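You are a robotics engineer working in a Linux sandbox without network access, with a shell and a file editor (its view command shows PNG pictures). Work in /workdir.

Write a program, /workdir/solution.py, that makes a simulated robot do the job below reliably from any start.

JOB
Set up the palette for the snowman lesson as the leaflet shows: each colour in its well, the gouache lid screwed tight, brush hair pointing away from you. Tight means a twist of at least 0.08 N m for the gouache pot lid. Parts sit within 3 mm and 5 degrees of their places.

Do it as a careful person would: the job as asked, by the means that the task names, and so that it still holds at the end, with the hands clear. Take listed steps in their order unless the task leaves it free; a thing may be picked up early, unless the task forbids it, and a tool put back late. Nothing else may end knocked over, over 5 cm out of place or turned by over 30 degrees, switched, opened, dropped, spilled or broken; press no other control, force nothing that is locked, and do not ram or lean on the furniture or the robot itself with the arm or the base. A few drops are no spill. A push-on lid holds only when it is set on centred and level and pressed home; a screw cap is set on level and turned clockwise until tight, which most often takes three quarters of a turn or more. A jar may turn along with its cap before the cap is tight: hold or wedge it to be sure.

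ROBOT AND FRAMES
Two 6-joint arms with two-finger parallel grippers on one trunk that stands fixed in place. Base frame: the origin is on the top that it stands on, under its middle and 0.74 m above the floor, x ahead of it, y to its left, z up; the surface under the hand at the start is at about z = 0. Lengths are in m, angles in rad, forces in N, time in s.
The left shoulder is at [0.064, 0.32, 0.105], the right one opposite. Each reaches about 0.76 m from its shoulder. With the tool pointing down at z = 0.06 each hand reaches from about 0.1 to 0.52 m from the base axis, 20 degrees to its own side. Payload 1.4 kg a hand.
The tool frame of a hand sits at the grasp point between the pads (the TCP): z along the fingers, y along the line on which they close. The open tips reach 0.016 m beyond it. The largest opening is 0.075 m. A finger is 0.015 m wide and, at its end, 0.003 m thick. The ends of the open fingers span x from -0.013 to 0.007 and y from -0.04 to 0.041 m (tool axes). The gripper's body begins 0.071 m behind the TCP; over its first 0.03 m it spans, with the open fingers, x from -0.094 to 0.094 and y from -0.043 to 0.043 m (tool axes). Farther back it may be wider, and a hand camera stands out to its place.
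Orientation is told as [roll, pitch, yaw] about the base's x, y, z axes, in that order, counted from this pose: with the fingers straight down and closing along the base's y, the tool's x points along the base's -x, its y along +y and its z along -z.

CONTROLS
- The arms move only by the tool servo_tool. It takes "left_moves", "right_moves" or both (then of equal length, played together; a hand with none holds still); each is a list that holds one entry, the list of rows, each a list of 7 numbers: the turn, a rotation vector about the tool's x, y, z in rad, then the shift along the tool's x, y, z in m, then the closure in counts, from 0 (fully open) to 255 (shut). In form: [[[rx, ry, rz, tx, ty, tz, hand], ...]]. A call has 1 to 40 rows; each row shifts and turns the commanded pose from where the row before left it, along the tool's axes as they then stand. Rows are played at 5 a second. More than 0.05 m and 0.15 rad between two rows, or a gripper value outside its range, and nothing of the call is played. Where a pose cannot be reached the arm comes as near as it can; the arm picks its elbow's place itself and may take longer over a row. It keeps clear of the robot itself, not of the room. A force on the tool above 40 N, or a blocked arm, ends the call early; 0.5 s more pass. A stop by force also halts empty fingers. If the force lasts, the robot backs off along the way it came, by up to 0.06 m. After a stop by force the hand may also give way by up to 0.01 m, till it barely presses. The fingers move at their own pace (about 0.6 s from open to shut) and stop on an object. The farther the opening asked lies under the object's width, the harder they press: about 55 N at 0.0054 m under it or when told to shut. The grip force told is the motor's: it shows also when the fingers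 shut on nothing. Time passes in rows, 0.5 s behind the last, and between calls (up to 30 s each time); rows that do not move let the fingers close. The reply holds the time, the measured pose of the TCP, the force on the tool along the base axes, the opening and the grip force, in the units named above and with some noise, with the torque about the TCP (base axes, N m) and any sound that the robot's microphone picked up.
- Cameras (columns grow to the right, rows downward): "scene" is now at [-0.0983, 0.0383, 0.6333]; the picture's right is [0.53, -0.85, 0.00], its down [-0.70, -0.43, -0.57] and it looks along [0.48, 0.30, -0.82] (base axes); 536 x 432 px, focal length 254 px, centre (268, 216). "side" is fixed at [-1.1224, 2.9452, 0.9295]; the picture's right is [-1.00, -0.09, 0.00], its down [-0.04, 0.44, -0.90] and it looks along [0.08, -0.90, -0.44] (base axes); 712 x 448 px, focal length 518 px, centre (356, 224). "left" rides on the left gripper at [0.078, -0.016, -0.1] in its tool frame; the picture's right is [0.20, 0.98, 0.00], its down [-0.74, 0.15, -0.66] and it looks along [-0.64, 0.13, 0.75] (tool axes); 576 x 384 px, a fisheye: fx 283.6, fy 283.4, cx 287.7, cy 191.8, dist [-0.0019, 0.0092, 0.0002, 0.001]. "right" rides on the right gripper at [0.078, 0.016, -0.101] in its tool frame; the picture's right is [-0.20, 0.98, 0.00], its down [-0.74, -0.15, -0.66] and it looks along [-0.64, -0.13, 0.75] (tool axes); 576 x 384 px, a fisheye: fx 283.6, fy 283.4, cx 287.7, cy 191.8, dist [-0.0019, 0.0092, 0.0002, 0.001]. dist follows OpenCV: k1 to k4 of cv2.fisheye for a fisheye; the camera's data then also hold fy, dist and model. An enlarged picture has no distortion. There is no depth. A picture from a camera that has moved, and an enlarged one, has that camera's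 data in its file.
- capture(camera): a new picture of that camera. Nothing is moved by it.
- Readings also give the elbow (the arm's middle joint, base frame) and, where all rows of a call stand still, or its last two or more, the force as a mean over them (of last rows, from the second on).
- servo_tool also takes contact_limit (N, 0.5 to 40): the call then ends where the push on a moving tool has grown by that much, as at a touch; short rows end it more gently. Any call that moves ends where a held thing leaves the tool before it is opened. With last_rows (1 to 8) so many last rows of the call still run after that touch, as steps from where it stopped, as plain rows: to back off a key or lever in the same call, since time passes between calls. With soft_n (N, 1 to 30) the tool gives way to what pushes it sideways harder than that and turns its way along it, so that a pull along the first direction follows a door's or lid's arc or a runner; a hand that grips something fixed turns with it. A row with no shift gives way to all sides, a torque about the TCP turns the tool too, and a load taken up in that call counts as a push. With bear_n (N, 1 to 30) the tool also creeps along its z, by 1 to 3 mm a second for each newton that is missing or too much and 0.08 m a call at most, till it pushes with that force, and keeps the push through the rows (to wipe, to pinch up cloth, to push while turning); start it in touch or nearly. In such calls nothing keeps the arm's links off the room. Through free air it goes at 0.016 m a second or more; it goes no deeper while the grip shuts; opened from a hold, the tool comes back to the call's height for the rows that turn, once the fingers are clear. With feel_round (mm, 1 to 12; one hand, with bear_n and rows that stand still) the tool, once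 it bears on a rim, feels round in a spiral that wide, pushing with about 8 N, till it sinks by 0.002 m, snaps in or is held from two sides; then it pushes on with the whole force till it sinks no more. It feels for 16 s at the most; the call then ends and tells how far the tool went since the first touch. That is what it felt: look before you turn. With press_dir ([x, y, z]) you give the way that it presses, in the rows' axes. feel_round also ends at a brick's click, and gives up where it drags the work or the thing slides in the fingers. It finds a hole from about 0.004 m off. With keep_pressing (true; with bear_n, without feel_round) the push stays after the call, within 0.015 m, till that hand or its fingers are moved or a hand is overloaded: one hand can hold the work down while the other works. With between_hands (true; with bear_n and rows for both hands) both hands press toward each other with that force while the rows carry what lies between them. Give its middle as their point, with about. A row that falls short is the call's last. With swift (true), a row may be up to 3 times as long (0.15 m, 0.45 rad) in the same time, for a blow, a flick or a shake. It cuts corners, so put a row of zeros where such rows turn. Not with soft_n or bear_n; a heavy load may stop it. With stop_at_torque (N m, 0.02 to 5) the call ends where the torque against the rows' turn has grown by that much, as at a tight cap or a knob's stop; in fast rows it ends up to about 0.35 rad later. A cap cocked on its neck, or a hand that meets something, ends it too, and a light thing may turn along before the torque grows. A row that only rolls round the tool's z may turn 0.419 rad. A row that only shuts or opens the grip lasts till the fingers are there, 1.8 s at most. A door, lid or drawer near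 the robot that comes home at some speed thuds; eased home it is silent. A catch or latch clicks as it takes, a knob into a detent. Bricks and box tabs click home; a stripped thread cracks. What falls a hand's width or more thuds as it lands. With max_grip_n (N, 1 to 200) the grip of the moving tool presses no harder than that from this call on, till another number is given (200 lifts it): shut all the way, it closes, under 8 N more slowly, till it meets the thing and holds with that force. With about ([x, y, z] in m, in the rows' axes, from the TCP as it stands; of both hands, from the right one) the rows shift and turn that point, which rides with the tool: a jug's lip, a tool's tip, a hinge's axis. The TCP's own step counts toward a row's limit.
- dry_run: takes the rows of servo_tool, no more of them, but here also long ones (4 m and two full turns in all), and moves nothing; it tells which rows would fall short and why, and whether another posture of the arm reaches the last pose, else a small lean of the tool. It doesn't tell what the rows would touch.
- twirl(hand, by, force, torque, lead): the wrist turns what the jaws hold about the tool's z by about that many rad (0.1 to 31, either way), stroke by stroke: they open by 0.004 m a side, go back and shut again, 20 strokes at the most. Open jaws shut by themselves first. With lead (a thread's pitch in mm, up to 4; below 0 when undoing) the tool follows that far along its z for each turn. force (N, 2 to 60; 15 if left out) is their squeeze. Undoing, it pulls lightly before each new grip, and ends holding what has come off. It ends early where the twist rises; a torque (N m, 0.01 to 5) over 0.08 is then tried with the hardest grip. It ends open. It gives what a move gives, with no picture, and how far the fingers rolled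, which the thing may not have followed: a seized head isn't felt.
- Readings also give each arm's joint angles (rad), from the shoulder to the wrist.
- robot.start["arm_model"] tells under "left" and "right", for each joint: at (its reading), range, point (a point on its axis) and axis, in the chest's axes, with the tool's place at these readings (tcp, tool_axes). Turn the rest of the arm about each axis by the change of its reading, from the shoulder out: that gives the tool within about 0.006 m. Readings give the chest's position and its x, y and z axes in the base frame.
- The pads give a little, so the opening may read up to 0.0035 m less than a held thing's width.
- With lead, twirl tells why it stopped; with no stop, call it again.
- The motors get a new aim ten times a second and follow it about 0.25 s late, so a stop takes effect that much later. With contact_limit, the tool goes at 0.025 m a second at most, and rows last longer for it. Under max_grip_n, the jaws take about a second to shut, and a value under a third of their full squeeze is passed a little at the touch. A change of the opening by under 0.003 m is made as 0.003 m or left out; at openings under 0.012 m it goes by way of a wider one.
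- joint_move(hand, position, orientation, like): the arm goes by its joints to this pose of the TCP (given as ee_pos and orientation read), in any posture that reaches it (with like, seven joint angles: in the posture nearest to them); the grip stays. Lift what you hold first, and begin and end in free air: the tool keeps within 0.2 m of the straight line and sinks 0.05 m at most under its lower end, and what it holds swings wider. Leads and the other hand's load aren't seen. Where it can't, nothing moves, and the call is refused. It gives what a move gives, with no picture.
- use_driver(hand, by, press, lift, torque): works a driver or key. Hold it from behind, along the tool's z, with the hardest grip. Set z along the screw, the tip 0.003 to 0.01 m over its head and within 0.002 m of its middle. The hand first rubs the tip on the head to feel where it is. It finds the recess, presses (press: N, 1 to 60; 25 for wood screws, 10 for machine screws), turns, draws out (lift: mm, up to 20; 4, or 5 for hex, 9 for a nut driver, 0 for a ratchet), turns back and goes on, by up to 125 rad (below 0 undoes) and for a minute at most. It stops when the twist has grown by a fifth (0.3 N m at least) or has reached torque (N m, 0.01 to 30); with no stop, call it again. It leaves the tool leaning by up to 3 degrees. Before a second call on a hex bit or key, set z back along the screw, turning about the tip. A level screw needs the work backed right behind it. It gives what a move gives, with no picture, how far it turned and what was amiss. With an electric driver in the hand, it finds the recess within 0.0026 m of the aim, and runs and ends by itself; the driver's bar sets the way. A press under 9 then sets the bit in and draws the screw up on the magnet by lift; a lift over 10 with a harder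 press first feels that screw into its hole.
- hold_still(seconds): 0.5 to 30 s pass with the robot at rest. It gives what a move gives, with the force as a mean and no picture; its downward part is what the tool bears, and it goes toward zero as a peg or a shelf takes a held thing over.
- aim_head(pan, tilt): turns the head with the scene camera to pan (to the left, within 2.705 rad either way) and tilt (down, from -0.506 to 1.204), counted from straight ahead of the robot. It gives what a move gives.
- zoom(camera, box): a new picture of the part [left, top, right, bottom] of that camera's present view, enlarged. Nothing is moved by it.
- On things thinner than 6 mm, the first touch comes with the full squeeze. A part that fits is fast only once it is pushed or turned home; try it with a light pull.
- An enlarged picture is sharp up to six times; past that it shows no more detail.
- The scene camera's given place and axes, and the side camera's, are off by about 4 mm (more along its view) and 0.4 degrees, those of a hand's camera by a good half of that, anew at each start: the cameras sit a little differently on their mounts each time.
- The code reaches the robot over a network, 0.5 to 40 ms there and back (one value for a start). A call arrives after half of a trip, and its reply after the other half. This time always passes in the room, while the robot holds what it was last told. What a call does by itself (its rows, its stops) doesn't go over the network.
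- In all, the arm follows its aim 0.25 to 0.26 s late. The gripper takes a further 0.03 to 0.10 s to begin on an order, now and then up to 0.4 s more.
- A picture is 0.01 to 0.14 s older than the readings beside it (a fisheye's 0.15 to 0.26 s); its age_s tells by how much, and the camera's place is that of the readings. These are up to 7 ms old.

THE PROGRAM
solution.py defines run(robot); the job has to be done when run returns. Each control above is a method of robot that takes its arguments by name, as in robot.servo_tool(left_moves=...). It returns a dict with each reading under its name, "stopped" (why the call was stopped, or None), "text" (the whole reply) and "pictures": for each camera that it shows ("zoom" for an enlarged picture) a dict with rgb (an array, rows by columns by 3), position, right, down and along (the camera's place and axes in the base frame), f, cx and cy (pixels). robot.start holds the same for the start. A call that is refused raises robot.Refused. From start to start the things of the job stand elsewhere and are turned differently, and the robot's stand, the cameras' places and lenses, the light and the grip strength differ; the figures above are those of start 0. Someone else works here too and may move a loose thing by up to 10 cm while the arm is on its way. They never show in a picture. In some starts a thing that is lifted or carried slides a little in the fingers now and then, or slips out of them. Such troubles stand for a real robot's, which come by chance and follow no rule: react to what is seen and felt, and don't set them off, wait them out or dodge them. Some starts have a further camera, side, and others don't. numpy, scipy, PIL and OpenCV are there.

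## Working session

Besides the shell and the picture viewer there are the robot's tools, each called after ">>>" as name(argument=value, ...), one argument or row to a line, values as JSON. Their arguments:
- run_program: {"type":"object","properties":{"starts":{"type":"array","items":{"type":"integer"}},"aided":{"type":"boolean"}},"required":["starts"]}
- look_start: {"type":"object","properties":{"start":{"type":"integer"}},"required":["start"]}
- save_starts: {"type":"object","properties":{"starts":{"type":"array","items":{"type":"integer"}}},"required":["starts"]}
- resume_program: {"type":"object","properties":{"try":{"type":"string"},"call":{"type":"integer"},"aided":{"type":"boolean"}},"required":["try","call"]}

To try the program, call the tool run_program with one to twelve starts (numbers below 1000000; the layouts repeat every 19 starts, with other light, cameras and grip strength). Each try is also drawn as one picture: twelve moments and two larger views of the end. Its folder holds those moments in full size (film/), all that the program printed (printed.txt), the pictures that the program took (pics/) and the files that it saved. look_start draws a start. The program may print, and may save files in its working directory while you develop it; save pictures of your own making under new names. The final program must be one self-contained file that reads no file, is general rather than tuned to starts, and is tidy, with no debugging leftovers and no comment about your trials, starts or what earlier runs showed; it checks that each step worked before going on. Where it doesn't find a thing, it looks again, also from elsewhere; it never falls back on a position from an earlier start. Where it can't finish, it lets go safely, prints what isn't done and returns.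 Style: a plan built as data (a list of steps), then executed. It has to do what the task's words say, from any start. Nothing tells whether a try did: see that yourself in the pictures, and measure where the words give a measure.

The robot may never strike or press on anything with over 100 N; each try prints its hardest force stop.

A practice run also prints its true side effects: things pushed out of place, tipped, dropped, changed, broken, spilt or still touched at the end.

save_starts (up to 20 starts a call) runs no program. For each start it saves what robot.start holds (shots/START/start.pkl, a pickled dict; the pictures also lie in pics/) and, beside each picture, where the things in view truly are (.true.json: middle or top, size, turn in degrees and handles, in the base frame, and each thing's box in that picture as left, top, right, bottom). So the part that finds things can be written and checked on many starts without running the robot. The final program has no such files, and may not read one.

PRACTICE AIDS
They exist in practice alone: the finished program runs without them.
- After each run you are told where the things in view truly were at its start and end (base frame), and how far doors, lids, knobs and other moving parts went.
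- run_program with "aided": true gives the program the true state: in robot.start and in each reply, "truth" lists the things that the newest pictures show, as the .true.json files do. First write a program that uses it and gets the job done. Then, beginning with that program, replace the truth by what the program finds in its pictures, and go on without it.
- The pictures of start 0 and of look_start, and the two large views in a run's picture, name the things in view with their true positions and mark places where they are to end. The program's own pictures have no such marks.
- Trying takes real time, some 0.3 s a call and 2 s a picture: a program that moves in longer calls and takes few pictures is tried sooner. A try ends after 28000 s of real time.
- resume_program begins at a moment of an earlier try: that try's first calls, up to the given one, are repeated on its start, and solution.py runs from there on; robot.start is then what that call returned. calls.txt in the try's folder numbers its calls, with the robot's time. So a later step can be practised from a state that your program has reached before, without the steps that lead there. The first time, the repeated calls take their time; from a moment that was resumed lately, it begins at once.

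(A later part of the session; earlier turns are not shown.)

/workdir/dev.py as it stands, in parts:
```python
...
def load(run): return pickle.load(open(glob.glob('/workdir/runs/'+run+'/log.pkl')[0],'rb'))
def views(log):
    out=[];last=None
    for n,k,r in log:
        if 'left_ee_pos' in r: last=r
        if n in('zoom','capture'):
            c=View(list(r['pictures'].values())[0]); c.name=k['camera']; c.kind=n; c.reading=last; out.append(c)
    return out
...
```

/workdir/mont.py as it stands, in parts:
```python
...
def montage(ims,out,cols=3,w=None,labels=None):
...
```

```bash
cd /workdir && cat src/a_geometry.py src/b_vision.py src/c_shapes.py
```

```text
"""Sets up the watercolour palette as the leaflet shows.

The head camera surveys the desk; the hand cameras then fit edge models of the
palette and of each part, which steers every grasp and every insertion.
Poses are 4 x 4 matrices in the base frame, lengths are in m, angles in rad.
"""
import functools
import itertools
from collections import namedtuple

import cv2
import numpy as np
from numpy.lib.stride_tricks import sliding_window_view
from numpy.linalg import inv, norm
from scipy.optimize import least_squares, linear_sum_assignment
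from scipy.spatial.transform import Rotation

# ---------------------------------------------------------------- geometry

X, Y, Z = np.eye(3)
FINGERS_DOWN = np.diag([-1.0, 1.0, -1.0])
MM = 0.001
DEG = np.pi / 180


class Trouble(Exception):
    """A step did not work out."""


def rot(vector):
    return cv2.Rodrigues(np.asarray(vector, float))[0]


def rotvec(matrix):
    return Rotation.from_matrix(matrix[:3, :3]).as_rotvec()


def grid(*axes):
    return np.stack(np.meshgrid(*axes, indexing="ij"), -1).reshape(-1, len(axes))


def pose(position=(0, 0, 0), matrix=np.eye(3)):
    result = np.eye(4)
    result[:3, :3], result[:3, 3] = matrix, position
    return result


def turned(vector):
    return pose(matrix=rot(vector))


def twist(six):
    return pose(six[:3], rot(six[3:]))


def untwist(frame):
    return np.r_[frame[:3, 3], rotvec(frame)]


def apply(frame, points):
    return np.asarray(points, float) @ frame[:3, :3].T + frame[:3, 3]


def raised(frame, height):
    return pose(height * Z) @ frame


def wrap(angle):
    return (angle + np.pi) % (2 * np.pi) - np.pi


def unit(vectors):
    return vectors / (norm(vectors, axis=-1, keepdims=True) + 1e-12)


def tilt_of(frame):
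    return np.arccos(np.clip(frame[2, 2], -1, 1))


def yaw_of(frame):
    return np.arctan2(frame[1, 0] - frame[0, 1], frame[0, 0] + frame[1, 1])


def gap(first, second):
    """Distance and angle between two poses."""
    return norm(first[:3, 3] - second[:3, 3]), norm(rotvec(first[:3, :3].T @ second[:3, :3]))


def between(first, second, share):
    turn = rotvec(first[:3, :3].T @ second[:3, :3])
    return pose(first[:3, 3] + share * (second[:3, 3] - first[:3, 3]), first[:3, :3] @ rot(share * turn))


def rigid(columns):
    left, _, right = np.linalg.svd(np.array(columns, float).T)
    return left @ right


# ------------------------------------------------------------------ pictures

BORDER = 120
UNSEEN = 80


def sample(image, pixels):
    flat = pixels.reshape(-1, pixels.shape[-2], 2).astype(np.float32)
    values = cv2.remap(image, flat[..., 0], flat[..., 1], cv2.INTER_LINEAR, borderMode=cv2.BORDER_REPLICATE)
    return values.reshape(pixels.shape[:-1] + image.shape[2:])


class View:
    """A picture with its camera; frame is the camera's pose."""

    def __init__(self, picture):
        self.rgb = picture["rgb"]
        self.image = cv2.GaussianBlur(self.rgb.astype(np.float32), (0, 0), 0.7)
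        self.size = np.array(self.rgb.shape[1::-1])
        self.focal = np.array([picture["f"], picture.get("fy", picture["f"])])
        self.centre = np.array([picture["cx"], picture["cy"]])
        self.dist = np.array(picture["dist"]) if picture.get("model") == "fisheye" else None
        self.frame = pose(picture["position"], rigid([picture["right"], picture["down"], picture["along"]]))
        self.hidden = np.zeros(self.rgb.shape[:2], np.uint8)
        self.spread = {}

    def bend(self, angle):
        return np.polyval([*self.dist[::-1], 1], angle * angle)

    def pixels(self, local):
        if self.dist is None:
            return local[..., :2] / np.maximum(local[..., 2:], 1e-3) * self.focal + self.centre
        radius = norm(local[..., :2], axis=-1, keepdims=True) + 1e-12
        angle = np.minimum(np.arctan2(radius, local[..., 2:]), 1.6)
        return local[..., :2] * (angle * self.bend(angle) / radius) * self.focal + self.centre

    def project(self, points):
        return self.pixels(apply(inv(self.frame), points))

    def on_level(self, pixels, height):
        """Where the rays through these pixels meet a level plane."""
        flat = (np.asarray(pixels, float) - self.centre) / self.focal
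        radius = norm(flat, axis=-1, keepdims=True) + 1e-12
        angle = np.arctan(radius) if self.dist is None else radius / self.bend(radius / self.bend(radius))
        rays = np.concatenate([flat / radius * np.sin(angle), np.cos(angle)], -1) @ self.frame[:3, :3].T
        return self.frame[:3, 3] + rays * (height - self.frame[2, 3]) / np.minimum(rays[..., 2:], -0.02)

    def shows(self, pixels):
        inside = ((pixels > 4) & (pixels < self.size - 5)).all(-1)
        if self.dist is not None:
            inside &= norm((pixels - self.centre) / self.focal, axis=-1) < 1.0
        index = np.clip(pixels, 0, self.size - 1).astype(int)
        return inside & (self.hidden[index[..., 1], index[..., 0]] == 0)

    def scale(self, point):
        """Pixels for each metre at this point."""
        local = apply(inv(self.frame), point)
        return self.focal[0] / max(local[2] if self.dist is None else norm(local), 0.03)

    def box(self, point, radius, aspect):
        """The part of the picture round this point, for an enlargement."""
        half = np.minimum(radius * self.scale(point) * np.array([aspect, 1]), self.size / 2 - 1)
        middle = np.clip(self.project(point), half, self.size - 1 - half)
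        return [int(value) for value in (*(middle - half), *(middle + half))]

    def outline(self, points):
        return cv2.convexHull(np.clip(self.project(points), -2000, 2000).astype(np.int32))

    def hide(self, points, rim=5):
        """Marks what lies behind the hull of these points as not seen."""
        hull = self.outline(points)
        cv2.fillConvexPoly(self.hidden, hull, 1)
        cv2.polylines(self.hidden, [hull], True, 1, rim)

    def edge_maps(self, reach):
        """Edge strength for 16 directions and then for 8 unsigned ones, spread over some pixels."""
        if reach not in self.spread:
            image = cv2.GaussianBlur(self.image, (0, 0), 0.7)
            level = image.mean(2, keepdims=True) + 30
            across, along = (cv2.Sobel(image, -1, *order, scale=0.25) / level for order in ((1, 0), (0, 1)))
            maps = np.zeros((24,) + image.shape[:2], np.float32)
            whole = norm(across, axis=2) ** 2 + norm(along, axis=2) ** 2 + 1e-6
            for k in range(8):
                slope = -across * np.float32(np.cos(k * np.pi / 8)) - along * np.float32(np.sin(k * np.pi / 8))
                power = norm(slope, axis=2) ** 2
                maps[16 + k] = np.clip(np.sqrt(power / 3) / 0.06 - 0.15, 0, 1) * (power / whole) ** 4
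                falling = slope.sum(2) > 0
                maps[k], maps[k + 8] = maps[16 + k] * falling, maps[16 + k] * ~falling
            disc = cv2.getStructuringElement(cv2.MORPH_ELLIPSE, (2 * reach + 1,) * 2)
            maps = np.stack([cv2.GaussianBlur(cv2.dilate(m, disc), (0, 0), 0.4 * reach)
                             for m in (255 * maps).astype(np.uint8)])
            maps[:, self.hidden > 0] = UNSEEN
            self.spread[reach] = np.pad(maps, ((0, 0), (BORDER, BORDER), (BORDER, BORDER)), constant_values=UNSEEN)
        return self.spread[reach]


# -------------------------------------------------------------- edge fitting
# An edge model is an array of samples, each of four vectors: the point, the
# edge's direction, the way to its darker side (zero if either side may be the
# darker one) and the normal of the face that it lies on (zero if always seen).

NOWHERE = np.zeros(3)
Fit = namedtuple("Fit", "frame score seen covariance")


def line(start, end, dark=NOWHERE, face=NOWHERE, step=2.5 * MM):
    start, end = np.array(start, float), np.array(end, float)
    count = max(2, int(norm(end - start) / step))
    shares = (np.arange(count)[:, None] + 0.5) / count
    return np.stack(np.broadcast_arrays(start + shares * (end - start), unit(end - start), dark, face), 1)


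def rectangle(centre, first, second, outward, face=NOWHERE, corner=0.0, step=2.5 * MM):
    """A rectangle with these half sides; outward is 1 if it is darker outside, -1 if inside."""
    sides = []
    for half, other in ((first, second), (-first, second), (second, first), (-second, first)):
        run = other - corner * unit(other)
        sides.append(line(centre + half - run, centre + half + run, outward * unit(half), face, step))
    return np.concatenate(sides)


def circle(centre, radius, outward, face=NOWHERE, count=36):
    angles = np.arange(count)[:, None] * 2 * np.pi / count
    spokes = np.cos(angles) * X + np.sin(angles) * Y
    return np.stack(np.broadcast_arrays(centre + radius * spokes, np.cross(Z, spokes), outward * spokes, face), 1)


def cylinder_sides(eye, radius, bottom, top, outward):
    """The outline of an upright cylinder's wall as seen from the eye, with its foot."""
    distance = norm(eye[:2])
    foot = circle(bottom * Z, radius, outward)
    foot[:, 3] = unit(foot[:, 0] * [1, 1, 0])
    parts = [foot]
    if distance > 1.05 * radius:
        for sign in (1, -1):
            spoke = rot(sign * np.arccos(radius / distance) * Z) @ (eye * [1, 1, 0] / distance)
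            parts.append(line(radius * spoke + bottom * Z, radius * spoke + top * Z, outward * spoke))
    return np.concatenate(parts)


def facing(edges, eye):
    slant = (unit(eye - edges[:, 0]) * edges[:, 3]).sum(1)
    return edges[(slant > 0.2) | ~edges[:, 3].any(1)]


def imaged(view, model, frame):
    """The samples that face the camera, their pixels and their image normals, which point to the dark side."""
    local = inv(view.frame) @ frame
    eye = -local[:3, 3] @ local[:3, :3]
    edges = facing(model(eye), eye)
    points = apply(local, edges[:, 0])
    pixels = view.pixels(points)
    run, dark = (view.pixels(points + 1e-4 * edges[:, k] @ local[:3, :3].T) - pixels for k in (1, 2))
    normals = unit(run)[:, ::-1] * [-1, 1]
    normals[(normals * dark).sum(1) < 0] *= -1
    pixels[points[:, 2] < 0.02] = -1e4
    return edges, pixels, normals


def find_edges(view, edges, pixels, normals, reach):
    """Each sample's offset along its normal to a clear edge nearby, and that edge's strength."""
    steps = np.arange(-reach - 1.5, reach + 1.6, 0.5)
    spots = pixels[:, None] + steps[:, None] * normals[:, None]
    sideways = normals[:, None, ::-1] * [-1, 1]
    profile = sum(sample(view.image, spots + k * sideways) for k in (-1.5, 0, 1.5)) / 3
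    drop = profile[:, :-4] - profile[:, 4:]
    strength = np.sqrt((drop ** 2).mean(2))
    allowed = (drop.sum(2) > 0) | ~edges[:, 2].any(1)[:, None]
    before, here, after = strength[:, :-2], strength[:, 1:-1], strength[:, 2:]
    contrast = here / (profile[:, 3:-3].mean(2) + 30)
    peaks = (here >= before) & (here > after) & allowed[:, 1:-1] & (contrast > 0.018)
    rating = peaks * np.sqrt(np.minimum(contrast, 0.15)) * np.exp(-0.5 * (steps[3:-3] / (0.6 * reach)) ** 2)
    best = np.arange(len(pixels)), rating.argmax(1)
    shift = 0.25 * (before[best] - after[best]) / np.minimum(before[best] - 2 * here[best] + after[best], -1e-9)
    found = rating[best] > 0
    return (steps[3:-3][best[1]] + shift) * found, contrast[best] * found


def refine(views, model, frame, prior, spread, reaches=(6, 4, 3, 2, 2)):
    """Moves the model onto the pictures' edges; spread is the prior's doubt along and about its own axes."""
    stiffness = 1 / np.asarray(spread) ** 2
    for reach in reaches:
        targets, seen = [], 0.0
        for view in views:
            edges, pixels, normals = imaged(view, model, frame)
            shown = view.shows(pixels)
            edges, pixels, normals = edges[shown], pixels[shown], normals[shown]
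            if len(edges) > 5:
                seen = max(seen, shown.mean())
                offsets, contrast = find_edges(view, edges, pixels, normals, reach)
                targets.append((view, edges[:, 0], pixels + offsets[:, None] * normals, normals, contrast))
        if not targets:
            return Fit(frame, 0.0, 0.0, np.diag(1 / stiffness))
        trust = np.minimum(np.concatenate([target[4] for target in targets]) / 0.06, 1)

        def misses(trial):
            return np.concatenate([((view.project(apply(trial, points)) - aims) * normals).sum(1)
                                   for view, points, aims, normals, _ in targets])

        miss = misses(frame)
        slopes = np.stack([(misses(frame @ twist(1e-5 * axis)) - miss) / 1e-5 for axis in np.eye(6)], 1)
        change, away = np.zeros(6), untwist(inv(prior) @ frame)
        for width in (0.6 * reach, 0.4 * reach, 0.3 * reach):
            weights = trust / (1 + ((miss + slopes @ change) / width) ** 2) ** 2 / (2 * width) ** 2
            information = slopes.T @ (slopes * weights[:, None]) + np.diag(stiffness)
            change = -np.linalg.solve(information, slopes.T @ (weights * miss) + stiffness * away)
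        frame = frame @ twist(change)
    agreement = trust * np.exp(-0.5 * (misses(frame) / 0.8) ** 2)
    return Fit(frame, agreement.mean(), seen, inv(information))


def scan(view, model, frames, radius, peaks=1):
    """Slides the model, in each of these poses, over the picture; gives scores and poses, the best first."""
    scale = view.scale(frames[0][:3, 3])
    reach = int(np.clip(round(1.2 * MM * scale), 2, 5))
    span = min(int(radius * scale / reach) + 1, (BORDER - 30) // reach)
    windows = sliding_window_view(view.edge_maps(reach), (2 * span * reach + 1,) * 2, (1, 2))[..., ::reach, ::reach]
    matches = []
    for frame in frames:
        edges, pixels, normals = imaged(view, model, frame)
        some = slice(None, None, 1 + len(edges) // 100)
        bins = np.round(np.arctan2(normals[some, 1], normals[some, 0]) * 8 / np.pi).astype(int) % 16
        bins = np.where(edges[some, 2].any(1), bins, 16 + bins % 8)
        corners = np.round(pixels[some]).astype(int) + BORDER - span * reach
        inside = ((corners >= 0) & (corners < windows.shape[2:0:-1])).all(1)
        if inside.sum() < 10:
            continue
        total = windows[bins[inside], corners[inside, 1], corners[inside, 0]].sum(0, dtype=np.float32)
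        scores = (total + UNSEEN * (~inside).sum()) / (255 * len(inside))
        for _ in range(peaks):
            row, column = np.unravel_index(scores.argmax(), scores.shape)
            pixel = view.project(frame[:3, 3]) + reach * (np.array([column, row]) - span)
            matches.append((scores[row, column], pose(view.on_level(pixel, frame[2, 3]), frame[:3, :3])))
            cv2.circle(scores, (int(column), int(row)), int(0.02 * scale / reach), 0, -1)
    return sorted(matches, key=lambda match: -match[0])


# -------------------------------------------------------------------- shapes
# The palette's frame lies in the middle of its top face, x away from the robot.
# A part's frame lies in the middle of its underside.

BOARD_TOP, PALETTE_TOP, WELL_DEPTH = 0.009, 0.023, 0.008
PALETTE_HALF = np.array([0.1, 0.195])
PAN_WELLS = ([(x, 0.085) for x in (0.072, 0.024, -0.024, -0.072)]
             + [(x, y) for x in (0.072, -0.072) for y in (0.030, -0.014, -0.058, -0.102)])
DISH_WELL, POT_WELL, DIPPER_WELL = (0, -0.036), (-0.055, -0.157), (0.050, -0.157)
SIDES = (X, Y, -X, -Y)

PALETTE_EDGES = np.concatenate(
    [rectangle(NOWHERE, PALETTE_HALF[0] * X, PALETTE_HALF[1] * Y, 1, step=5 * MM),
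     rectangle(np.r_[DISH_WELL, 0], 0.0288 * X, 0.0758 * Y, -1, corner=2 * MM, step=4 * MM),
     rectangle(np.r_[POT_WELL, 0], 0.0188 * X, 0.0188 * Y, -1, corner=2 * MM, step=3 * MM),
     circle(np.r_[DIPPER_WELL, 0], 0.0258, -1, count=48)]
    + [rectangle(np.r_[well, 0], 0.0178 * X, 0.0178 * Y, -1, corner=2 * MM, step=3.5 * MM) for well in PAN_WELLS])


def palette_edges(eye):
    return PALETTE_EDGES


def near_sides(eye, half):
    return tuple(bool(eye @ side > abs(side[:2]) @ half) for side in SIDES)


def along(side, offset, height, length, dark, face=NOWHERE):
    """A level edge on one side of a box."""
    middle, run = offset * side + height * Z, length * np.cross(Z, side)
    return line(middle - run, middle + run, dark, face)


def label(side, offset, half_width, bottom, top):
    return rectangle(offset * side + (bottom + top) / 2 * Z, half_width * np.cross(Z, side), (top - bottom) / 2 * Z,
                     -1, side, 1 * MM)


@functools.lru_cache(None)
def pan_aspect(nears, open_side, underside):
    parts = []
    for side, near in zip(SIDES, nears):
        if near:
            parts.append(label(side, 0.017, 0.0135, 0.0081, 0.0199))
        if near != underside:
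            parts.append(along(side, 0.0161, 0, 0.013, side, side * near))
        if open_side and near:
            parts.append(along(side, 0.0157, 0.022, 0.013, -side))
        elif open_side:
            parts += [along(side, 0.0158, 0.0211, 0.013, -side), along(side, 0.0169, 0.022, 0.013, side)]
        elif near:
            parts.append(along(side, 0.0169, 0.022, 0.013, side))
    return np.concatenate(parts)


def pan_edges(eye):
    return pan_aspect(near_sides(eye, (0.016, 0.016)), bool(eye[2] - 0.022 > 0.15 * norm(eye)), bool(eye[2] < 0))


@functools.lru_cache(None)
def pot_aspect(nears):
    return np.concatenate([circle(0.046 * Z, 0.0128, 0, Z)]
                          + [label(side, 0.018, 0.0158, 0.002, 0.0252) if near else along(side, 0.0179, 0.0305, 0.015, side)
                             for side, near in zip(SIDES, nears)])


def pot_edges(eye):
    neck = circle(0.045 * Z, 0.0138, 1)
    edges = np.concatenate([pot_aspect(near_sides(eye, (0.018, 0.018))), neck[neck[:, 2] @ eye < 0],
                            cylinder_sides(eye, 0.0138, 0.034, 0.045, 0)[36:]])
    sight = eye - edges[:, 0]
    nearest = np.clip(-(edges[:, 0, :2] * sight[:, :2]).sum(1) / (sight[:, :2] ** 2).sum(1), 0, 1)
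    passing = edges[:, 0] + nearest[:, None] * sight
    behind_neck = (norm(passing[:, :2], axis=1) < 0.014) & (passing[:, 2] < 0.052) & (edges[:, 0, 2] < 0.032)
    return edges[~behind_neck]


def lid_edges(eye):
    top, face = circle(LID_HEIGHT * Z, LID_RADIUS, -1, count=48), circle(LID_HEIGHT * Z, LID_RADIUS - 0.5 * MM, 0)
    towards = unit(eye * [1, 1, 0])
    return np.concatenate([cylinder_sides(eye, LID_RADIUS, 0, LID_HEIGHT, -1), top[top[:, 0] @ towards < 0.002],
                           face[face[:, 0] @ towards > 0.004]])


def dipper_edges(eye):
    return np.concatenate([circle(0.046 * Z, 0.0219, -1, count=48), circle(0.046 * Z, 0.025, 0, count=48),
                           cylinder_sides(eye, 0.0249, 0, 0.044, 0)])


@functools.lru_cache(None)
def dish_aspect(nears):
    parts = []
    for side, near, (offset, length) in zip(SIDES, nears, ((0.0748, 0.022), (0.028, 0.068)) * 2):
        parts += [along(side, offset, 0.021, length, side),
                  along(side, offset - 0.0025, 0.021, length, -side * (not near))]
        if near:
            parts.append(along(side, offset - 0.0014, 0, length, side, side))
    return np.concatenate(parts)


def dish_edges(eye):
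    return dish_aspect(near_sides(eye, (0.075, 0.028)))


@functools.lru_cache(None)
def wash_brush_aspect(nears):
    parts = [line([-0.0996, -0.005, height], [-0.0996, 0.005, height], X, step=1.2 * MM)
             for height in [0.001 if nears[2] else 0.0085]]
    parts += [line([x, -0.013, 0.009], [x, 0.013, 0.009], dark) for x, dark in ((0.0603, NOWHERE), (0.0703, -X))]
    for side, near in ((1, nears[1]), (-1, nears[3])):
        corners = np.array([[-0.097, 0.007], [0.006, 0.007], [0.036, 0.015], [0.06, 0.015]]) * [1, side]
        corners = np.c_[corners, [0.0005 if near else 0.0085] * 4]
        parts += [line(start, end, -side * Y, step=3 * MM) for start, end in zip(corners, corners[1:])]
    return np.concatenate(parts)


def wash_brush_edges(eye):
    return wash_brush_aspect(near_sides(eye, (0.1, 0.007)))


def round_brush_edges(eye):
    towards = unit((eye - 0.006 * Z) * [0, 1, 1])
    across = np.cross(X, towards)
    parts = []
    for side in (across, -across):
        for start, end in (((-0.095, 0.0031), (-0.074, 0.006)), ((-0.074, 0.006), (0.04, 0.006)),
                           ((0.07, 0.0055), (0.081, 0.0056)), ((0.085, 0.0048), (0.095, 0.0008))):
            parts.append(line(*(x * X + 0.006 * Z + radius * side for x, radius in (start, end)), -side, step=3 * MM))
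    for x, radius, dark in ((-0.095, 0.0031, X), (0.04, 0.006, -X), (0.0685, 0.0052, X)):
        middle = x * X + 0.006 * Z + 0.9 * radius * towards * (-1 if x < 0 and eye[0] < x else 1)
        parts.append(line(middle - 0.6 * radius * across, middle + 0.6 * radius * across, dark, step=0.8 * MM))
    return np.concatenate(parts)


# half: half length and half width. rounding: the corners' radius. period: the least turn after which it looks the
# same (0: any). pinch: where the pads take it. width: what lies between them. swatch: points that show its colour.
Kind = namedtuple("Kind", "edges half height rounding period pinch width swatch")
LID_RADIUS, LID_HEIGHT = 0.0172, 0.0135
SPOTS = grid(*[np.linspace(-0.009, 0.009, 5)] * 2, (0,))
PAN = Kind(pan_edges, (0.017, 0.017), 0.022, 0.003, np.pi / 2, 0.0185 * Z, 0.034, SPOTS + 0.02 * Z)
POT = Kind(pot_edges, (0.018, 0.018), 0.046, 0.003, np.pi / 2, 0.024 * Z, 0.036, 0.8 * SPOTS + 0.046 * Z)
LID = Kind(lid_edges, (LID_RADIUS,) * 2, LID_HEIGHT, LID_RADIUS, 0, 0.011 * Z, 2 * LID_RADIUS, SPOTS + LID_HEIGHT * Z)
DIPPER = Kind(dipper_edges, (0.025, 0.025), 0.046, 0.025, 0, 0.036 * Z, 0.05, SPOTS + 0.046 * Z)
DISH = Kind(dish_edges, (0.075, 0.028), 0.021, 0.006, np.pi, 0.0185 * Z, 0.056, SPOTS + [-0.028, 0, 0.003])
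WASH_BRUSH = Kind(wash_brush_edges, (0.1, 0.015), 0.009, 0.005, 2 * np.pi, np.array([-0.033, 0, 0.0075]), 0.014,
                  SPOTS * [4, 0.3, 0] + 0.009 * Z)
ROUND_BRUSH = Kind(round_brush_edges, (0.096, 0.006), 0.012, 0.005, 2 * np.pi, np.array([-0.033, 0, 0.0085]), 0.012,
                   SPOTS * [4, 0.2, 0] + [-0.02, 0, 0.006])
```

```bash
cd /workdir && cat src/d_arm.py src/e_desk.py src/g_motion.py
```

```text
# ---------------------------------------------------------------------- arms

JOINTS = [0, 1, 3, 4, 5, 6]
WIDEST = 0.075
FINGER_OUTLINE = MM * np.array([[-42.3, 0, -36], [-6.6, 0, 14.9], [6.5, 0, 14.8], [6.5, 2.6, 14.8],
                                [8.1, 6.4, -14.2], [8.3, 19, -45]])
FINGER_SECTIONS = MM * np.array([[15, -7, 7, 2.6], [-14, -27, 8, 6.4], [-45, -49, 9, 19], [-62, -88, 10, 24]])
ARM_DOUBT = np.r_[DEG * np.array([0.7, 0.7, 0.7, 2, 2, 3.5]), 6 * MM, 6 * MM, 2.5 * MM]


def finger_edges(opening):
    parts = []
    for side in (1, -1):
        corners = (FINGER_OUTLINE + opening / 2 * Y) * [1, side, 1]
        darks = (side * Y, side * Y - 0.3 * Z, -Z, -side * Y, -side * Y)
        for start, end, dark, step in zip(corners, corners[1:], darks, (2.5, 1.2, 1, 2, 2)):
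            parts.append(line(start, end, dark, step=step * MM))
    edges = np.concatenate(parts)
    return lambda eye: edges


def finger_points(opening, side):
    """Points on one finger; a section gives its level, its back, its front and its thickness."""
    levels = MM * np.array([15, 10, 5, 0, -7, -14, -25, -35, -45, -62])
    back, front, thick = (np.interp(-levels, -FINGER_SECTIONS[:, 0], FINGER_SECTIONS[:, k]) for k in (1, 2, 3))
    return np.array([[x, side * (opening / 2 + y), level] for level, start, end, outer in zip(levels, back, front, thick)
                     for x in np.linspace(start, end, 4) for y in (0, outer)])


HAND_BODY = np.concatenate([grid(np.linspace(-0.094, 0.008, 5), (-0.044, 0, 0.044), (-0.071, -0.1, -0.13)),
                            grid((0.04, 0.065, 0.094), (-0.032, 0, 0.032), (-0.088, -0.13)),
                            grid((0.112,), (-0.032, 0, 0.032), (-0.105, -0.13))])


class Chain:
    """Forward and inverse kinematics of one arm."""

    def __init__(self, start, side):
        model = start["arm_model"][side]
        chest = pose(start["chest position"], rigid(start["chest axes"]))
        self.rest, self.limits = np.array(model["at"])[JOINTS], np.array(model["range"])[JOINTS]
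        self.points = apply(chest, np.array(model["point"])[JOINTS])
        self.axes = unit(np.array(model["axis"])[JOINTS] @ chest[:3, :3].T)
        self.tool = chest @ pose(model["tcp"], rigid(model["tool_axes"]))
        self.base = self.points[0] * [1, 1, 0]
        self.heading = np.arctan2(-self.axes[1, 0], self.axes[1, 1])
        outward = rot(self.heading * Z) @ X
        wrist = self.points[5] + self.axes[5] * ((self.points[4] - self.points[5]) @ self.axes[5])
        planar = [complex(point[2], (point - self.base) @ outward) for point in (*self.points[1:4], wrist)]
        self.shoulder, self.links = planar[0], np.diff(planar)
        self.wrist = apply(inv(self.tool), wrist)
        self.signs = np.sign([self.axes[0, 2], 1, 1, 1, self.axes[4] @ outward, self.axes[5] @ self.tool[:3, 2]])
        self.wrist_rest = self.wrist_angles(self.tool, self.heading)

    @staticmethod
    def wrist_angles(frame, heading):
        across, closing, along = (rot(-heading * Z) @ frame[:3, :3]).T
        pitch = np.arctan2(along[0], along[2])
        hinge = np.array([np.cos(pitch), 0, -np.sin(pitch)])
        return np.array([pitch, np.arcsin(np.clip(along[1], -1, 1)), np.arctan2(-hinge @ closing, hinge @ across)])

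    def motions(self, joints):
        """How each link has moved from its rest pose."""
        turns = [rot(axis * change) for axis, change in zip(self.axes, joints - self.rest)]
        return list(itertools.accumulate((pose(point - turn @ point, turn) for point, turn in zip(self.points, turns)),
                                         np.matmul))

    def forward(self, joints):
        return self.motions(joints)[-1] @ self.tool

    def skeleton(self, joints):
        """Shoulder, elbow, end of the forearm and wrist."""
        motions = self.motions(joints)
        return np.array([apply(motions[k], self.points[k]) for k in (1, 2, 3)]
                        + [apply(motions[-1] @ self.tool, self.wrist)])

    def inverse(self, frame):
        wrist = apply(frame, self.wrist) - self.base
        heading = np.arctan2(wrist[1], wrist[0])
        angles = self.wrist_angles(frame, heading)
        span = complex(wrist[2], norm(wrist[:2])) - abs(self.links[2]) * np.exp(1j * angles[0]) - self.shoulder
        upper, lower = np.abs(self.links[:2])
        cosine = (abs(span) ** 2 - upper ** 2 - lower ** 2) / (2 * upper * lower)
        if abs(cosine) > 1:
            return None
        bend = np.arccos(cosine)
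        rise = np.angle(span) - np.arctan2(lower * np.sin(bend), upper + lower * cosine)
        angles -= self.wrist_rest
        pitches = [0, rise - np.angle(self.links[0]), rise + bend - np.angle(self.links[1]), angles[0]]
        joints = self.rest + self.signs * np.r_[heading - self.heading, np.diff(pitches), angles[1:]]
        middle = self.limits.mean(1)
        return middle + wrap(joints - middle)


class Arm:
    """One arm with its camera. It takes and gives true poses; the readings' errors are learned on the way."""

    def __init__(self, robot, side):
        self.robot, self.side = robot, side
        self.sign = 1 if side == "left" else -1
        self.chain = Chain(robot.start, side)
        self.errors = np.zeros(9)
        self.sightings = []
        self.closure = 0
        self.load = None
        self.hold = None
        self.note(robot.start)
        self.aim = self.reading
        self.lens = View(robot.start["pictures"][side])
        self.stated_mount = inv(self.reading) @ self.lens.frame
        self.mount_error = np.eye(4)

    def note(self, reply):
        turn = Rotation.from_euler("xyz", reply[self.side + "_orientation"]).as_matrix()
        self.reading = pose(reply[self.side + "_ee_pos"], turn @ FINGERS_DOWN)
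        self.opening = reply[self.side + "_width"]
        self.reply = reply
        self.joints = self.chain.inverse(self.reading)
        if self.joints is None:
            self.joints = np.array(reply[self.side + "_joint angles"])[JOINTS]

    def forward(self, joints, errors=None):
        errors = self.errors if errors is None else errors
        return pose(errors[6:]) @ self.chain.forward(joints + errors[:6])

    @property
    def tool(self):
        return self.forward(self.joints)

    def solve(self, frame, margin=0.04):
        """The joint readings at which the tool truly has this pose, or None."""
        joints = self.chain.inverse(pose(-self.errors[6:]) @ frame)
        if joints is None:
            return None
        joints = joints - self.errors[:6]
        low, high = self.chain.limits.T
        inside = (joints > low + margin) & (joints < high - margin)
        return joints if inside.all() and joints[2] > 6 * margin else None

    def learn(self, seen, covariance, palette):
        """Fits the joints' offsets and the base's shift to all poses in which the hand has seen the palette."""
        lever = np.zeros((6, 6))
        lever[:3, :3] = lever[3:, 3:] = seen[:3, :3]
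        lever[:3, 3:] = np.cross(seen[:3, 3], seen[:3, :3].T).T
        doubt = lever @ covariance @ lever.T + np.diag(np.repeat([1 * MM, 0.3 * DEG], 3) ** 2)
        self.sightings.append((self.joints, palette @ inv(seen), np.linalg.cholesky(inv(doubt)).T))

        def misses(errors):
            return np.concatenate([errors / ARM_DOUBT] + [weight @ untwist(inv(self.forward(joints, errors)) @ tool)
                                                          for joints, tool, weight in self.sightings])

        self.errors = least_squares(misses, self.errors, x_scale=ARM_DOUBT, loss="soft_l1", f_scale=2, max_nfev=8).x

    def rows(self, path):
        aims = [self.aim] + [self.chain.forward(joints) for joints in path]
        steps = [untwist(inv(first) @ second) for first, second in zip(aims, aims[1:])]
        return [[*map(float, step[3:]), *map(float, step[:3]), self.closure] for step in steps]

    def play(self, rows, **options):
        """Plays rows; gives why they ended early, or None."""
        for first in range(0, len(rows), 40):
            batch = rows[first:first + 40]
            self.note(self.robot.servo_tool(**{self.side + "_moves": [batch]}, **options))
            reason = self.reply["stopped"] or ("out of reach" if "out of reach" in self.reply["text"] else None)
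            if reason:
                self.aim = self.reading
                return reason
            for row in batch:
                self.aim = self.aim @ twist(np.r_[row[3:6], row[:3]])
        return None

    def still(self, count):
        return [[0] * 6 + [self.closure]] * count

    def paced(self, path, speed):
        """Cuts a path of joint angles into rows that speed up and slow down gently."""
        start = self.chain.inverse(self.aim)
        path = np.array([self.joints if start is None else start] + list(path))
        frames = [self.chain.forward(joints) for joints in path]
        lengths = [max(shift / 0.042, turn / 0.125, np.abs(change).max() / 0.2) + 1e-6
                   for (shift, turn), change in zip(map(gap, frames, frames[1:]), np.diff(path, axis=0))]
        marks = np.r_[0, np.cumsum(lengths)] / speed
        for count in itertools.count(1):
            pace = np.minimum(0.4 * np.minimum(np.arange(count), np.arange(count)[::-1]) + 0.4, 1)
            if pace.sum() >= marks[-1]:
                stops = np.cumsum(pace) * marks[-1] / pace.sum()
                return self.rows(np.stack([np.interp(stops, marks, column) for column in path.T], 1))

    def follow(self, path, speed=1.0, **options):
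        reason = self.play(self.paced(path, speed) + self.still(1), **options)
        if not options:
            self.aim = between(self.aim, self.reading, 0.4)
        return reason

    def straight(self, *frames, start=None):
        """Joint angles along straight lines through these poses, or None."""
        path = []
        for first, second in zip((self.tool if start is None else start,) + frames, frames):
            shift, turn = gap(first, second)
            count = 1 + int(max(shift / 0.012, turn / 0.08))
            path += [self.solve(between(first, second, (k + 1) / count), 0.005) for k in range(count)]
        return None if any(joints is None for joints in path) else path

    def slide(self, *frames, speed=0.5, **options):
        path = self.straight(*frames)
        if path is None:
            raise Trouble("the %s arm does not reach there" % self.side)
        return self.follow(path, speed, **options)

    def nudge(self, frame, rows=1, **options):
        """Moves the command by just what the tool lacks to this pose, which also takes out friction's lag."""
        step = untwist(inv(self.tool) @ frame)
        joints = self.solve(frame, 0.0)
        if joints is not None:
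            step = untwist(inv(self.reading) @ self.chain.forward(joints))
        rows = max(rows, 1 + int(max(norm(step[:3]) / 0.02, norm(step[3:]) / 0.1)))
        row = [*map(float, step[3:] / rows), *map(float, step[:3] / rows), self.closure]
        return self.play([row] * rows + self.still(1), **options)

    def open_to(self, opening):
        self.closure = int(round(255 * np.clip(1 - opening / WIDEST, 0, 1)))

    def body(self, joints, opening):
        """Points on the fingers, the hand and the arm, each with the room that it needs."""
        tool = self.forward(joints)
        bones = self.chain.skeleton(joints + self.errors[:6]) + self.errors[6:]
        fingers = np.concatenate([finger_points(opening, side) for side in (1, -1)])
        links = np.concatenate([np.linspace(bones[1], bones[2], 7), np.linspace(bones[2], bones[3], 3)])
        points = np.concatenate([apply(tool, fingers), apply(tool, HAND_BODY), links])
        room = np.r_[np.interp(-fingers[:, 2], (0, 0.06), (0, 0.004)), [0.008] * len(HAND_BODY), [0.055] * len(links)]
        return points, room

    def balls(self):
        """The arm as it stands, roughly, as centres and radii."""
        bones = self.chain.skeleton(self.joints)
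        chain = np.concatenate([[self.chain.base + 0.04 * Z], np.linspace(bones[0], bones[1], 7),
                                np.linspace(bones[1], bones[2], 7)[1:], bones[3:]])
        hand = apply(self.tool, [[-0.044, 0, -0.1], [-0.044, 0, -0.06], [0, 0, -0.015], [0.08, 0, -0.11]])
        return list(zip([*chain, *hand], [0.035] * 7 + [0.05] * 8 + [0.06, 0.07, 0.04, 0.035]))

    def mounted(self, picture):
        view = View(picture)
        view.frame = self.tool @ self.mount_error @ inv(self.reading) @ view.frame
        return view

    def look(self, target=None, radius=None):
        """A picture from the hand's camera; enlarged round the target, if there is one."""
        if target is not None:
            self.lens.frame = self.tool @ self.mount_error @ self.stated_mount
            return self.mounted(self.robot.zoom(camera=self.side, box=self.lens.box(target, radius, 1))["pictures"]["zoom"])
        return self.mounted(self.robot.capture(camera=self.side)["pictures"][self.side])

    def hide_hand(self, view):
        for side in (1, -1):
            view.hide(apply(self.tool, finger_points(self.opening, side)))
        view.hide(apply(self.tool, grid((-0.094, 0.012), (-0.06, 0.06), (-0.062, -0.08))))

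    def find_fingers(self):
        """Finds how the camera sits on its mount from where it sees the open fingers."""
        views, model = [self.look(), self.look(self.tool[:3, 3], 0.055)], finger_edges(self.opening)
        doubt = [3 * MM] * 3 + [0.25 * DEG] * 3
        starts = [refine(views[:1], model, self.tool @ pose(shift * self.stated_mount[:3, 2]), self.tool, doubt,
                         (12, 8, 5, 3, 2)) for shift in (-4 * MM, 0, 4 * MM)]
        fit = refine(views, model, max(starts, key=lambda fit: fit.score).frame, self.tool, doubt, (4, 3, 2, 2))
        if fit.score > 0.5:
            self.mount_error = inv(fit.frame) @ self.tool @ self.mount_error
        return fit.score > 0.5


# ------------------------------------------------------------------ the desk

Solid = namedtuple("Solid", "frame half rounding")
BOARD_HALF = np.array([0.17, 0.45])
CUBE = grid(*[(-1, 1)] * 3)


def block(low, high, rounding=0.0):
    return Solid(pose(np.add(low, high) / 2), np.subtract(high, low) / 2, rounding)


def moved(frame, solid):
    return solid._replace(frame=frame @ solid.frame)


def post(centre, radius, height):
    return moved(pose(centre), block((-radius, -radius, 0), (radius, radius, height), radius))


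FURNITURE = [
    block((*-PALETTE_HALF, -0.05), (*PALETTE_HALF, 0)),
    block((*-BOARD_HALF, -0.05), (*BOARD_HALF, BOARD_TOP - PALETTE_TOP)),
    block((-1, -1, -0.1), (1, 1, -PALETTE_TOP)),
    *(block((x - 0.004, 0.119, 0), (x + 0.004, 0.191, 0.023)) for x in (-0.055, 0.051)),
    *(block((x - 0.004, -0.427, -0.02), (x + 0.004, -0.34, 0.01)) for x in (-0.055, 0.051)),
    moved(pose((0.188, 0, -PALETTE_TOP), rot(24 * DEG * Y)), block((0, -0.215, 0), (0.03, 0.215, 0.31))),
    block((-0.07, 0.5, -0.05), (0.19, 0.7, 0.04), 0.06),
    block((0.39, -1, -0.1), (0.6, 1, 1)),
    block((-1.2, -1, -0.1), (1, -0.72, 1))]
MAST = [post(NOWHERE, 0.052, 0.012), post(NOWHERE, 0.042, 0.04), post(NOWHERE, 0.027, 0.7)]


class Obstacles:
    def __init__(self, solids):
        inverses = np.array([inv(solid.frame) for solid in solids])
        self.turns, self.shifts = inverses[:, :3, :3].transpose(0, 2, 1), inverses[:, None, :3, 3]
        self.rounding = np.array([solid.rounding for solid in solids])[:, None]
        self.core = np.array([solid.half - solid.rounding * (X + Y) for solid in solids])[:, None]

    def distances(self, points):
        """From each solid to each point; below zero inside."""
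        x, y, z = np.moveaxis(np.abs(points @ self.turns + self.shifts) - self.core, 2, 0)
        side = np.hypot(np.maximum(x, 0), np.maximum(y, 0)) + np.minimum(np.maximum(x, y), 0) - self.rounding
        return np.hypot(np.maximum(side, 0), np.maximum(z, 0)) + np.minimum(np.maximum(side, z), 0)

    def clearance(self, points, room=0.0):
        return (self.distances(points) - room).min()


class Thing:
    """A part of the job. home is its place in the palette's frame, frame its last known pose."""

    def __init__(self, name, kind, colour, place, yaw=0.0):
        self.name, self.kind, self.colour = name, kind, np.array(colour, float)
        self.home = pose(place, rot(yaw * Z))
        self.frame = None
        self.placed = False
        length, width = kind.half
        self.shape = block((-length, -width, 0), (length, width, kind.height), kind.rounding)
        rim = grid(np.linspace(-length, length, 3 + int(length / 0.015)), np.linspace(-width, width, 3), (0, kind.height))
        core = np.clip(rim, (kind.rounding - length, kind.rounding - width, 0), (length - kind.rounding, width - kind.rounding, 1))
        self.skin = core + kind.rounding * unit(rim - core)

    def middle(self, frame=None):
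        return apply(self.frame if frame is None else frame, self.kind.height / 2 * Z)

    def solid(self):
        return moved(self.frame, self.shape)


class Desk:
    """What is known of the workplace."""

    def __init__(self, palette, things, arms):
        self.palette, self.things, self.arms = palette, things, arms

    def ground(self, point):
        """The height of what a thing would stand on at this point."""
        offset = np.abs(apply(inv(self.palette), point)[:2])
        return PALETTE_TOP if (offset < PALETTE_HALF).all() else BOARD_TOP if (offset < BOARD_HALF).all() else 0.0

    def lying(self, *but):
        held = [arm.load for arm in self.arms]
        return [thing for thing in self.things if thing.frame is not None and thing not in held and thing not in but]

    def obstacles(self, arm, *but):
        solids = [moved(self.palette, solid) for solid in FURNITURE] + MAST
        solids += [thing.solid() for thing in self.lying(*but)]
        for other in self.arms:
            solids.append(moved(pose(other.chain.base), block((-0.037, -0.102, 0), (0.037, 0.102, 0.008))))
            solids.append(post(other.chain.base, 0.045, 0.06))
            solids.append(post(other.chain.skeleton(other.joints)[0] * [1, 1, 0], 0.04, 0.15))
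            if other is not arm:
                solids += [post(point - radius * Z, radius, 2 * radius) for point, radius in other.balls()[2:]]
        return Obstacles(solids)

    def hide_robot(self, view):
        balls = [ball for arm in self.arms for ball in arm.balls()]
        balls += [(np.array([-0.2 * height, 0, height]), 0.03) for height in np.arange(0.03, 0.5, 0.03)]
        for point, radius in balls:
            if apply(inv(view.frame), point)[2] > 2 * radius:
                view.hide(point + radius * unit(grid(*[(-1, 0, 1)] * 3)))


# ------------------------------------------------------------ motion planning

def polar(arm, heading, radius, height, lean):
    """A tool pose told from the arm's base; the heading counts outward, away from the other arm."""
    turn = rot(arm.sign * heading * Z)
    return pose(arm.chain.base + radius * turn @ X + height * Z, turn @ rot(-lean * Y) @ FINGERS_DOWN)


def room_at(arm, joints, opening, obstacles, loaded=False):
    points, room = arm.body(joints, opening)
    if loaded:
        skin = apply(arm.forward(joints) @ arm.hold, arm.load.skin)
        points, room = np.concatenate([points, skin]), np.r_[room, np.zeros(len(skin))]
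    return obstacles.clearance(points, room)


def route(desk, arm, goal):
    """A low, free path of joint angles to the goal, or None."""
    obstacles = desk.obstacles(arm)
    opening = max(arm.opening, WIDEST * (1 - arm.closure / 255))

    def room(joints):
        return room_at(arm, joints, opening, obstacles, arm.load is not None)

    first, last = arm.tool, arm.forward(goal)
    needed = min(0.009, room(arm.joints) - 1 * MM, room(goal) - 1 * MM)
    shares = np.linspace(0, 1, 5 + int(np.abs((goal - arm.joints) * [30, 20, 20, 12, 12, 9]).max()))[1:-1]
    plain = [arm.joints + share * (goal - arm.joints) for share in shares]

    def detour(lift, retreat, lead):
        for share in shares:
            bump = min(1, share / lead, (1 - share) / lead)
            progress = share if lead > 0.2 else np.clip((share - lead) / (1 - 2 * lead), 0, 1)
            frame = arm.forward(arm.joints + progress * (goal - arm.joints))
            frame[:3, 3] -= bump * retreat * unit((frame[:3, 3] - arm.chain.base) * [1, 1, 0])
            frame[2, 3] = first[2, 3] + progress * (last[2, 3] - first[2, 3]) + bump * lift
            yield arm.solve(frame, 0.005)

    ways = sorted(itertools.product((0, 0.015, 0.035, 0.06), (0, 0.03, 0.08, 0.16, -0.06, -0.13), (0.25, 0.15)),
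                  key=lambda way: 2 * way[0] + abs(way[1]) - way[2] / 10)
    for candidate in itertools.chain([detour(*ways[0]), plain], itertools.starmap(detour, ways[1:])):
        path = [arm.joints]
        for joints in candidate:
            if joints is None or np.abs(joints - path[-1]).max() > 0.8 or room(joints) < needed:
                break
            path.append(joints)
        else:
            return path[1:] + [goal]
    return None
```

```bash
cd /workdir && cat solution.py dev.py devrun.py mont.py
```

```text
import sys; sys.path.insert(0,'/workdir')
from devrun import *
def run(robot):
    R=Logged(robot); arms=[Arm(R,'left'),Arm(R,'right')]
    t=time.time(); v=View(robot.start['pictures']['scene'])
    m=[x for c in grid((0.27,0.4),np.arange(-0.5,0.51,0.125),(PALETTE_TOP,)) for x in scan(v,palette_edges,[pose(c,rot(a*Z)) for a in np.arange(-9,10,3)*DEG],0.07)]
    m.sort(key=lambda x:-x[0]); f=max((refine([v],palette_edges,k,k,[.03,.03,.006,.01,.01,.1],(5,4,3,2,2)) for _,k in m[:4]),key=lambda f:f.score)
    print(round(m[0][0],2),round(f.score,2),(untwist(f.frame)*1e3).round(1),round(time.time()-t,1))
    P=pose(v.on_level(v.project(f.frame[:3,3]),PALETTE_TOP),rot(yaw_of(f.frame)*Z)); desk=Desk(P,[],arms)
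    d=apply(P,[-0.08,0.05,0])-v.frame[:3,3]*[1,0,1]
    R.aim_head(pan=float(np.arctan2(d[1],d[0])),tilt=float(np.arctan2(-d[2],norm(d[:2]))))
    out=[]
    for posture in([(2.3,.45,.17,.55)],[(0,.22,.15,.2)]):
        for a in arms:
            for p in posture:
                q=a.solve(polar(a,*p))
                path=route(desk,a,q) if q is not None and room_at(a,q,.075,desk.obstacles(a))>0.01 else None
                if path is None: print(a.side,'stays'); continue
                r=a.follow(path)
                if r: print(r)
        head=View(R.capture(camera='scene')['pictures']['scene']); vs=[]
        for c,r in [((0,0,0),.22)]+[(c,.19) for c in grid((-.23,.05),(-.4,-.19,.02,.23,.44),(0,))]:
            vs.append(View(R.zoom(camera='scene',box=head.box(apply(P,c),r,536/432))['pictures']['zoom']))
        out.append((head,vs,[a.reply for a in arms]))
        break
    R.save(P=P)
import sys,glob,pickle,importlib
def source(upto='z'):
    return ''.join(open(f).read() for f in sorted(glob.glob('/workdir/src/*.py')) if f.split('/')[-1][0]<=upto)
open('/workdir/v/_all.py','w').write(source())
sys.path.insert(0,'/workdir/v')
from _all import *
from mont import montage
np.set_printoptions(suppress=True,linewidth=200)
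def load(run): return pickle.load(open(glob.glob('/workdir/runs/'+run+'/log.pkl')[0],'rb'))
def views(log):
    out=[];last=None
    for n,k,r in log:
        if 'left_ee_pos' in r: last=r
        if n in('zoom','capture'):
            c=View(list(r['pictures'].values())[0]); c.name=k['camera']; c.kind=n; c.reading=last; out.append(c)
    return out
def draw(v,model,frame,im=None,k=2,col=None):
    if im is None: im=cv2.resize(v.rgb[:,:,::-1],None,fx=k,fy=k,interpolation=cv2.INTER_CUBIC)
    e,uv,n=imaged(v,model,frame)
    ok=v.shows(uv); e,uv,n=e[ok],uv[ok],n[ok]
    if len(e)==0: return im
    d,c=find_edges(v,e,uv,n,2)
    for p,dd,cc in zip(uv,d,c): cv2.circle(im,tuple(np.round(((p+.5)*k-.5)*16).astype(int)),18,col or ((0,255,0) if cc>0.03 and abs(dd)<1 else (0,0,255)),-1,cv2.LINE_AA,4)
    return im
def crop(v,im,frame,r=0.04,k=2):
    c=(v.project(frame[:3,3])*k).astype(int); h=int(r*v.scale(frame[:3,3])*k)
    return cv2.getRectSubPix(im,(2*h,2*h),(float(c[0]),float(c[1])))
def plane(v,frame,a,b,ra,rb,res=0.0001,gain=1):
    """rectify the plane through frame origin spanned by a (right), b (up); 5 mm grid"""
    A,B=np.meshgrid(np.arange(ra[0],ra[1],res),np.arange(rb[1],rb[0],-res))
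    o=np.clip(sample(v.rgb,v.project(apply(frame,A[...,None]*a+B[...,None]*b)))*float(gain),0,255).astype(np.uint8)[:,:,::-1].copy()
    for x in np.arange(np.ceil(ra[0]*200),ra[1]*200):
        for y in np.arange(np.ceil(rb[0]*200),rb[1]*200):
            cv2.circle(o,(int(round((x/200-ra[0])/res)),int(round((rb[1]-y/200)/res))),3 if x==0 and y==0 else 1,(0,0,255),-1)
    return o
"""helpers for experiment programs"""
import sys,pickle,time
sys.path.insert(0,'/workdir')
from dev import *
class Logged:
    def __init__(s,robot):
        s._r=robot; s.start=robot.start; s.Refused=robot.Refused; s.log=[('start',{},dict(robot.start))]; s.truth=robot.start.get('truth')
    def __getattr__(s,n):
        def f(**k):
            r=getattr(s._r,n)(**k); s.log.append((n,k,dict(r))); return r
        return f
    def save(s,**extra):
        pickle.dump(s.log,open('log.pkl','wb')); pickle.dump(extra,open('extra.pkl','wb'))
def down(p,yaw=0,lean=0,roll=0): return pose(p,rot([0,0,yaw])@rot([0,-lean,0])@rot([roll,0,0])@FINGERS_DOWN)
import cv2,numpy as np,sys,glob
def montage(ims,out,cols=3,w=None,labels=None):
    ims=[cv2.imread(i) if isinstance(i,str) else i for i in ims]
    h0,w0=ims[0].shape[:2]
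    if w: h0=int(h0*w/w0); w0=w
    o=[]
    for k,i in enumerate(ims):
        if i.ndim==2: i=cv2.cvtColor(i,cv2.COLOR_GRAY2BGR)
        s=min(w0/i.shape[1],h0/i.shape[0])
        i=cv2.resize(i,None,fx=s,fy=s,interpolation=cv2.INTER_AREA if s<1 else cv2.INTER_CUBIC)[:h0,:w0]
        c=np.zeros((h0,w0,3),np.uint8); c[:i.shape[0],:i.shape[1]]=i
        if labels: cv2.putText(c,str(labels[k]),(4,16),0,0.55,(0,0,0),3); cv2.putText(c,str(labels[k]),(4,16),0,0.55,(0,255,255),1)
        o.append(c)
    while len(o)%cols: o.append(o[0]*0)
    cv2.imwrite(out,np.vstack([np.hstack(o[i:i+cols]) for i in range(0,len(o),cols)]))
if __name__=='__main__':
    fs=sys.argv[4:]
    montage(fs,sys.argv[1],int(sys.argv[2]),int(sys.argv[3]) or None,[f.split('/')[-1][:-4] for f in fs])
```

View /workdir/start0/pics/000_scene.png

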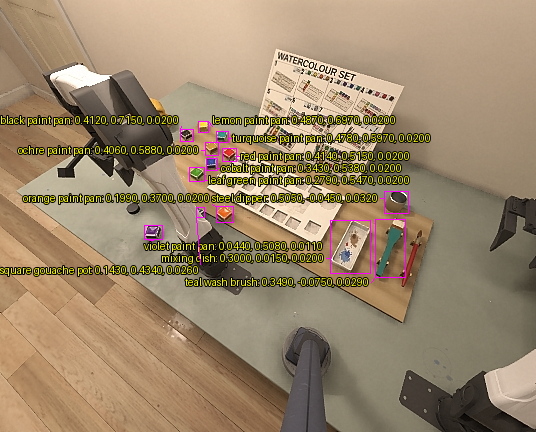

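```bash
cd /workdir && cat > t9.py <<'E'
from dev import *
ims=[]
for s in (38,41,45,48,53,56):
    vs=views(load('010_start%d'%s)); ims.append(vs[0].rgb[:,:,::-1].copy())
montage(ims,'v/a.png',3,536,[38,41,45,48,53,56])
vs=views(load('010_start38'))
montage([v.rgb[:,:,::-1].copy() for v in vs],'v/b.png',4,450,list(range(12)))
print([(v.rgb.shape,v.focal) for v in vs])
E
python3 t9.py
```

```text
[((432, 536, 3), array([266.8, 266.8])), ((432, 536, 3), array([777.2, 777.2])), ((432, 536, 3), array([579.2, 579.2])), ((432, 536, 3), array([684.3, 684.3])), ((432, 536, 3), array([781.5, 781.5])), ((432, 536, 3), array([886.6, 886.6])), ((432, 536, 3), array([986.3, 986.3])), ((432, 536, 3), array([729.5, 729.5])), ((432, 536, 3), array([831.5, 831.5])), ((432, 536, 3), array([934.7, 934.7])), ((432, 536, 3), array([1036.3, 1036.3])), ((432, 536, 3), array([1141.2, 1141.2]))]
```

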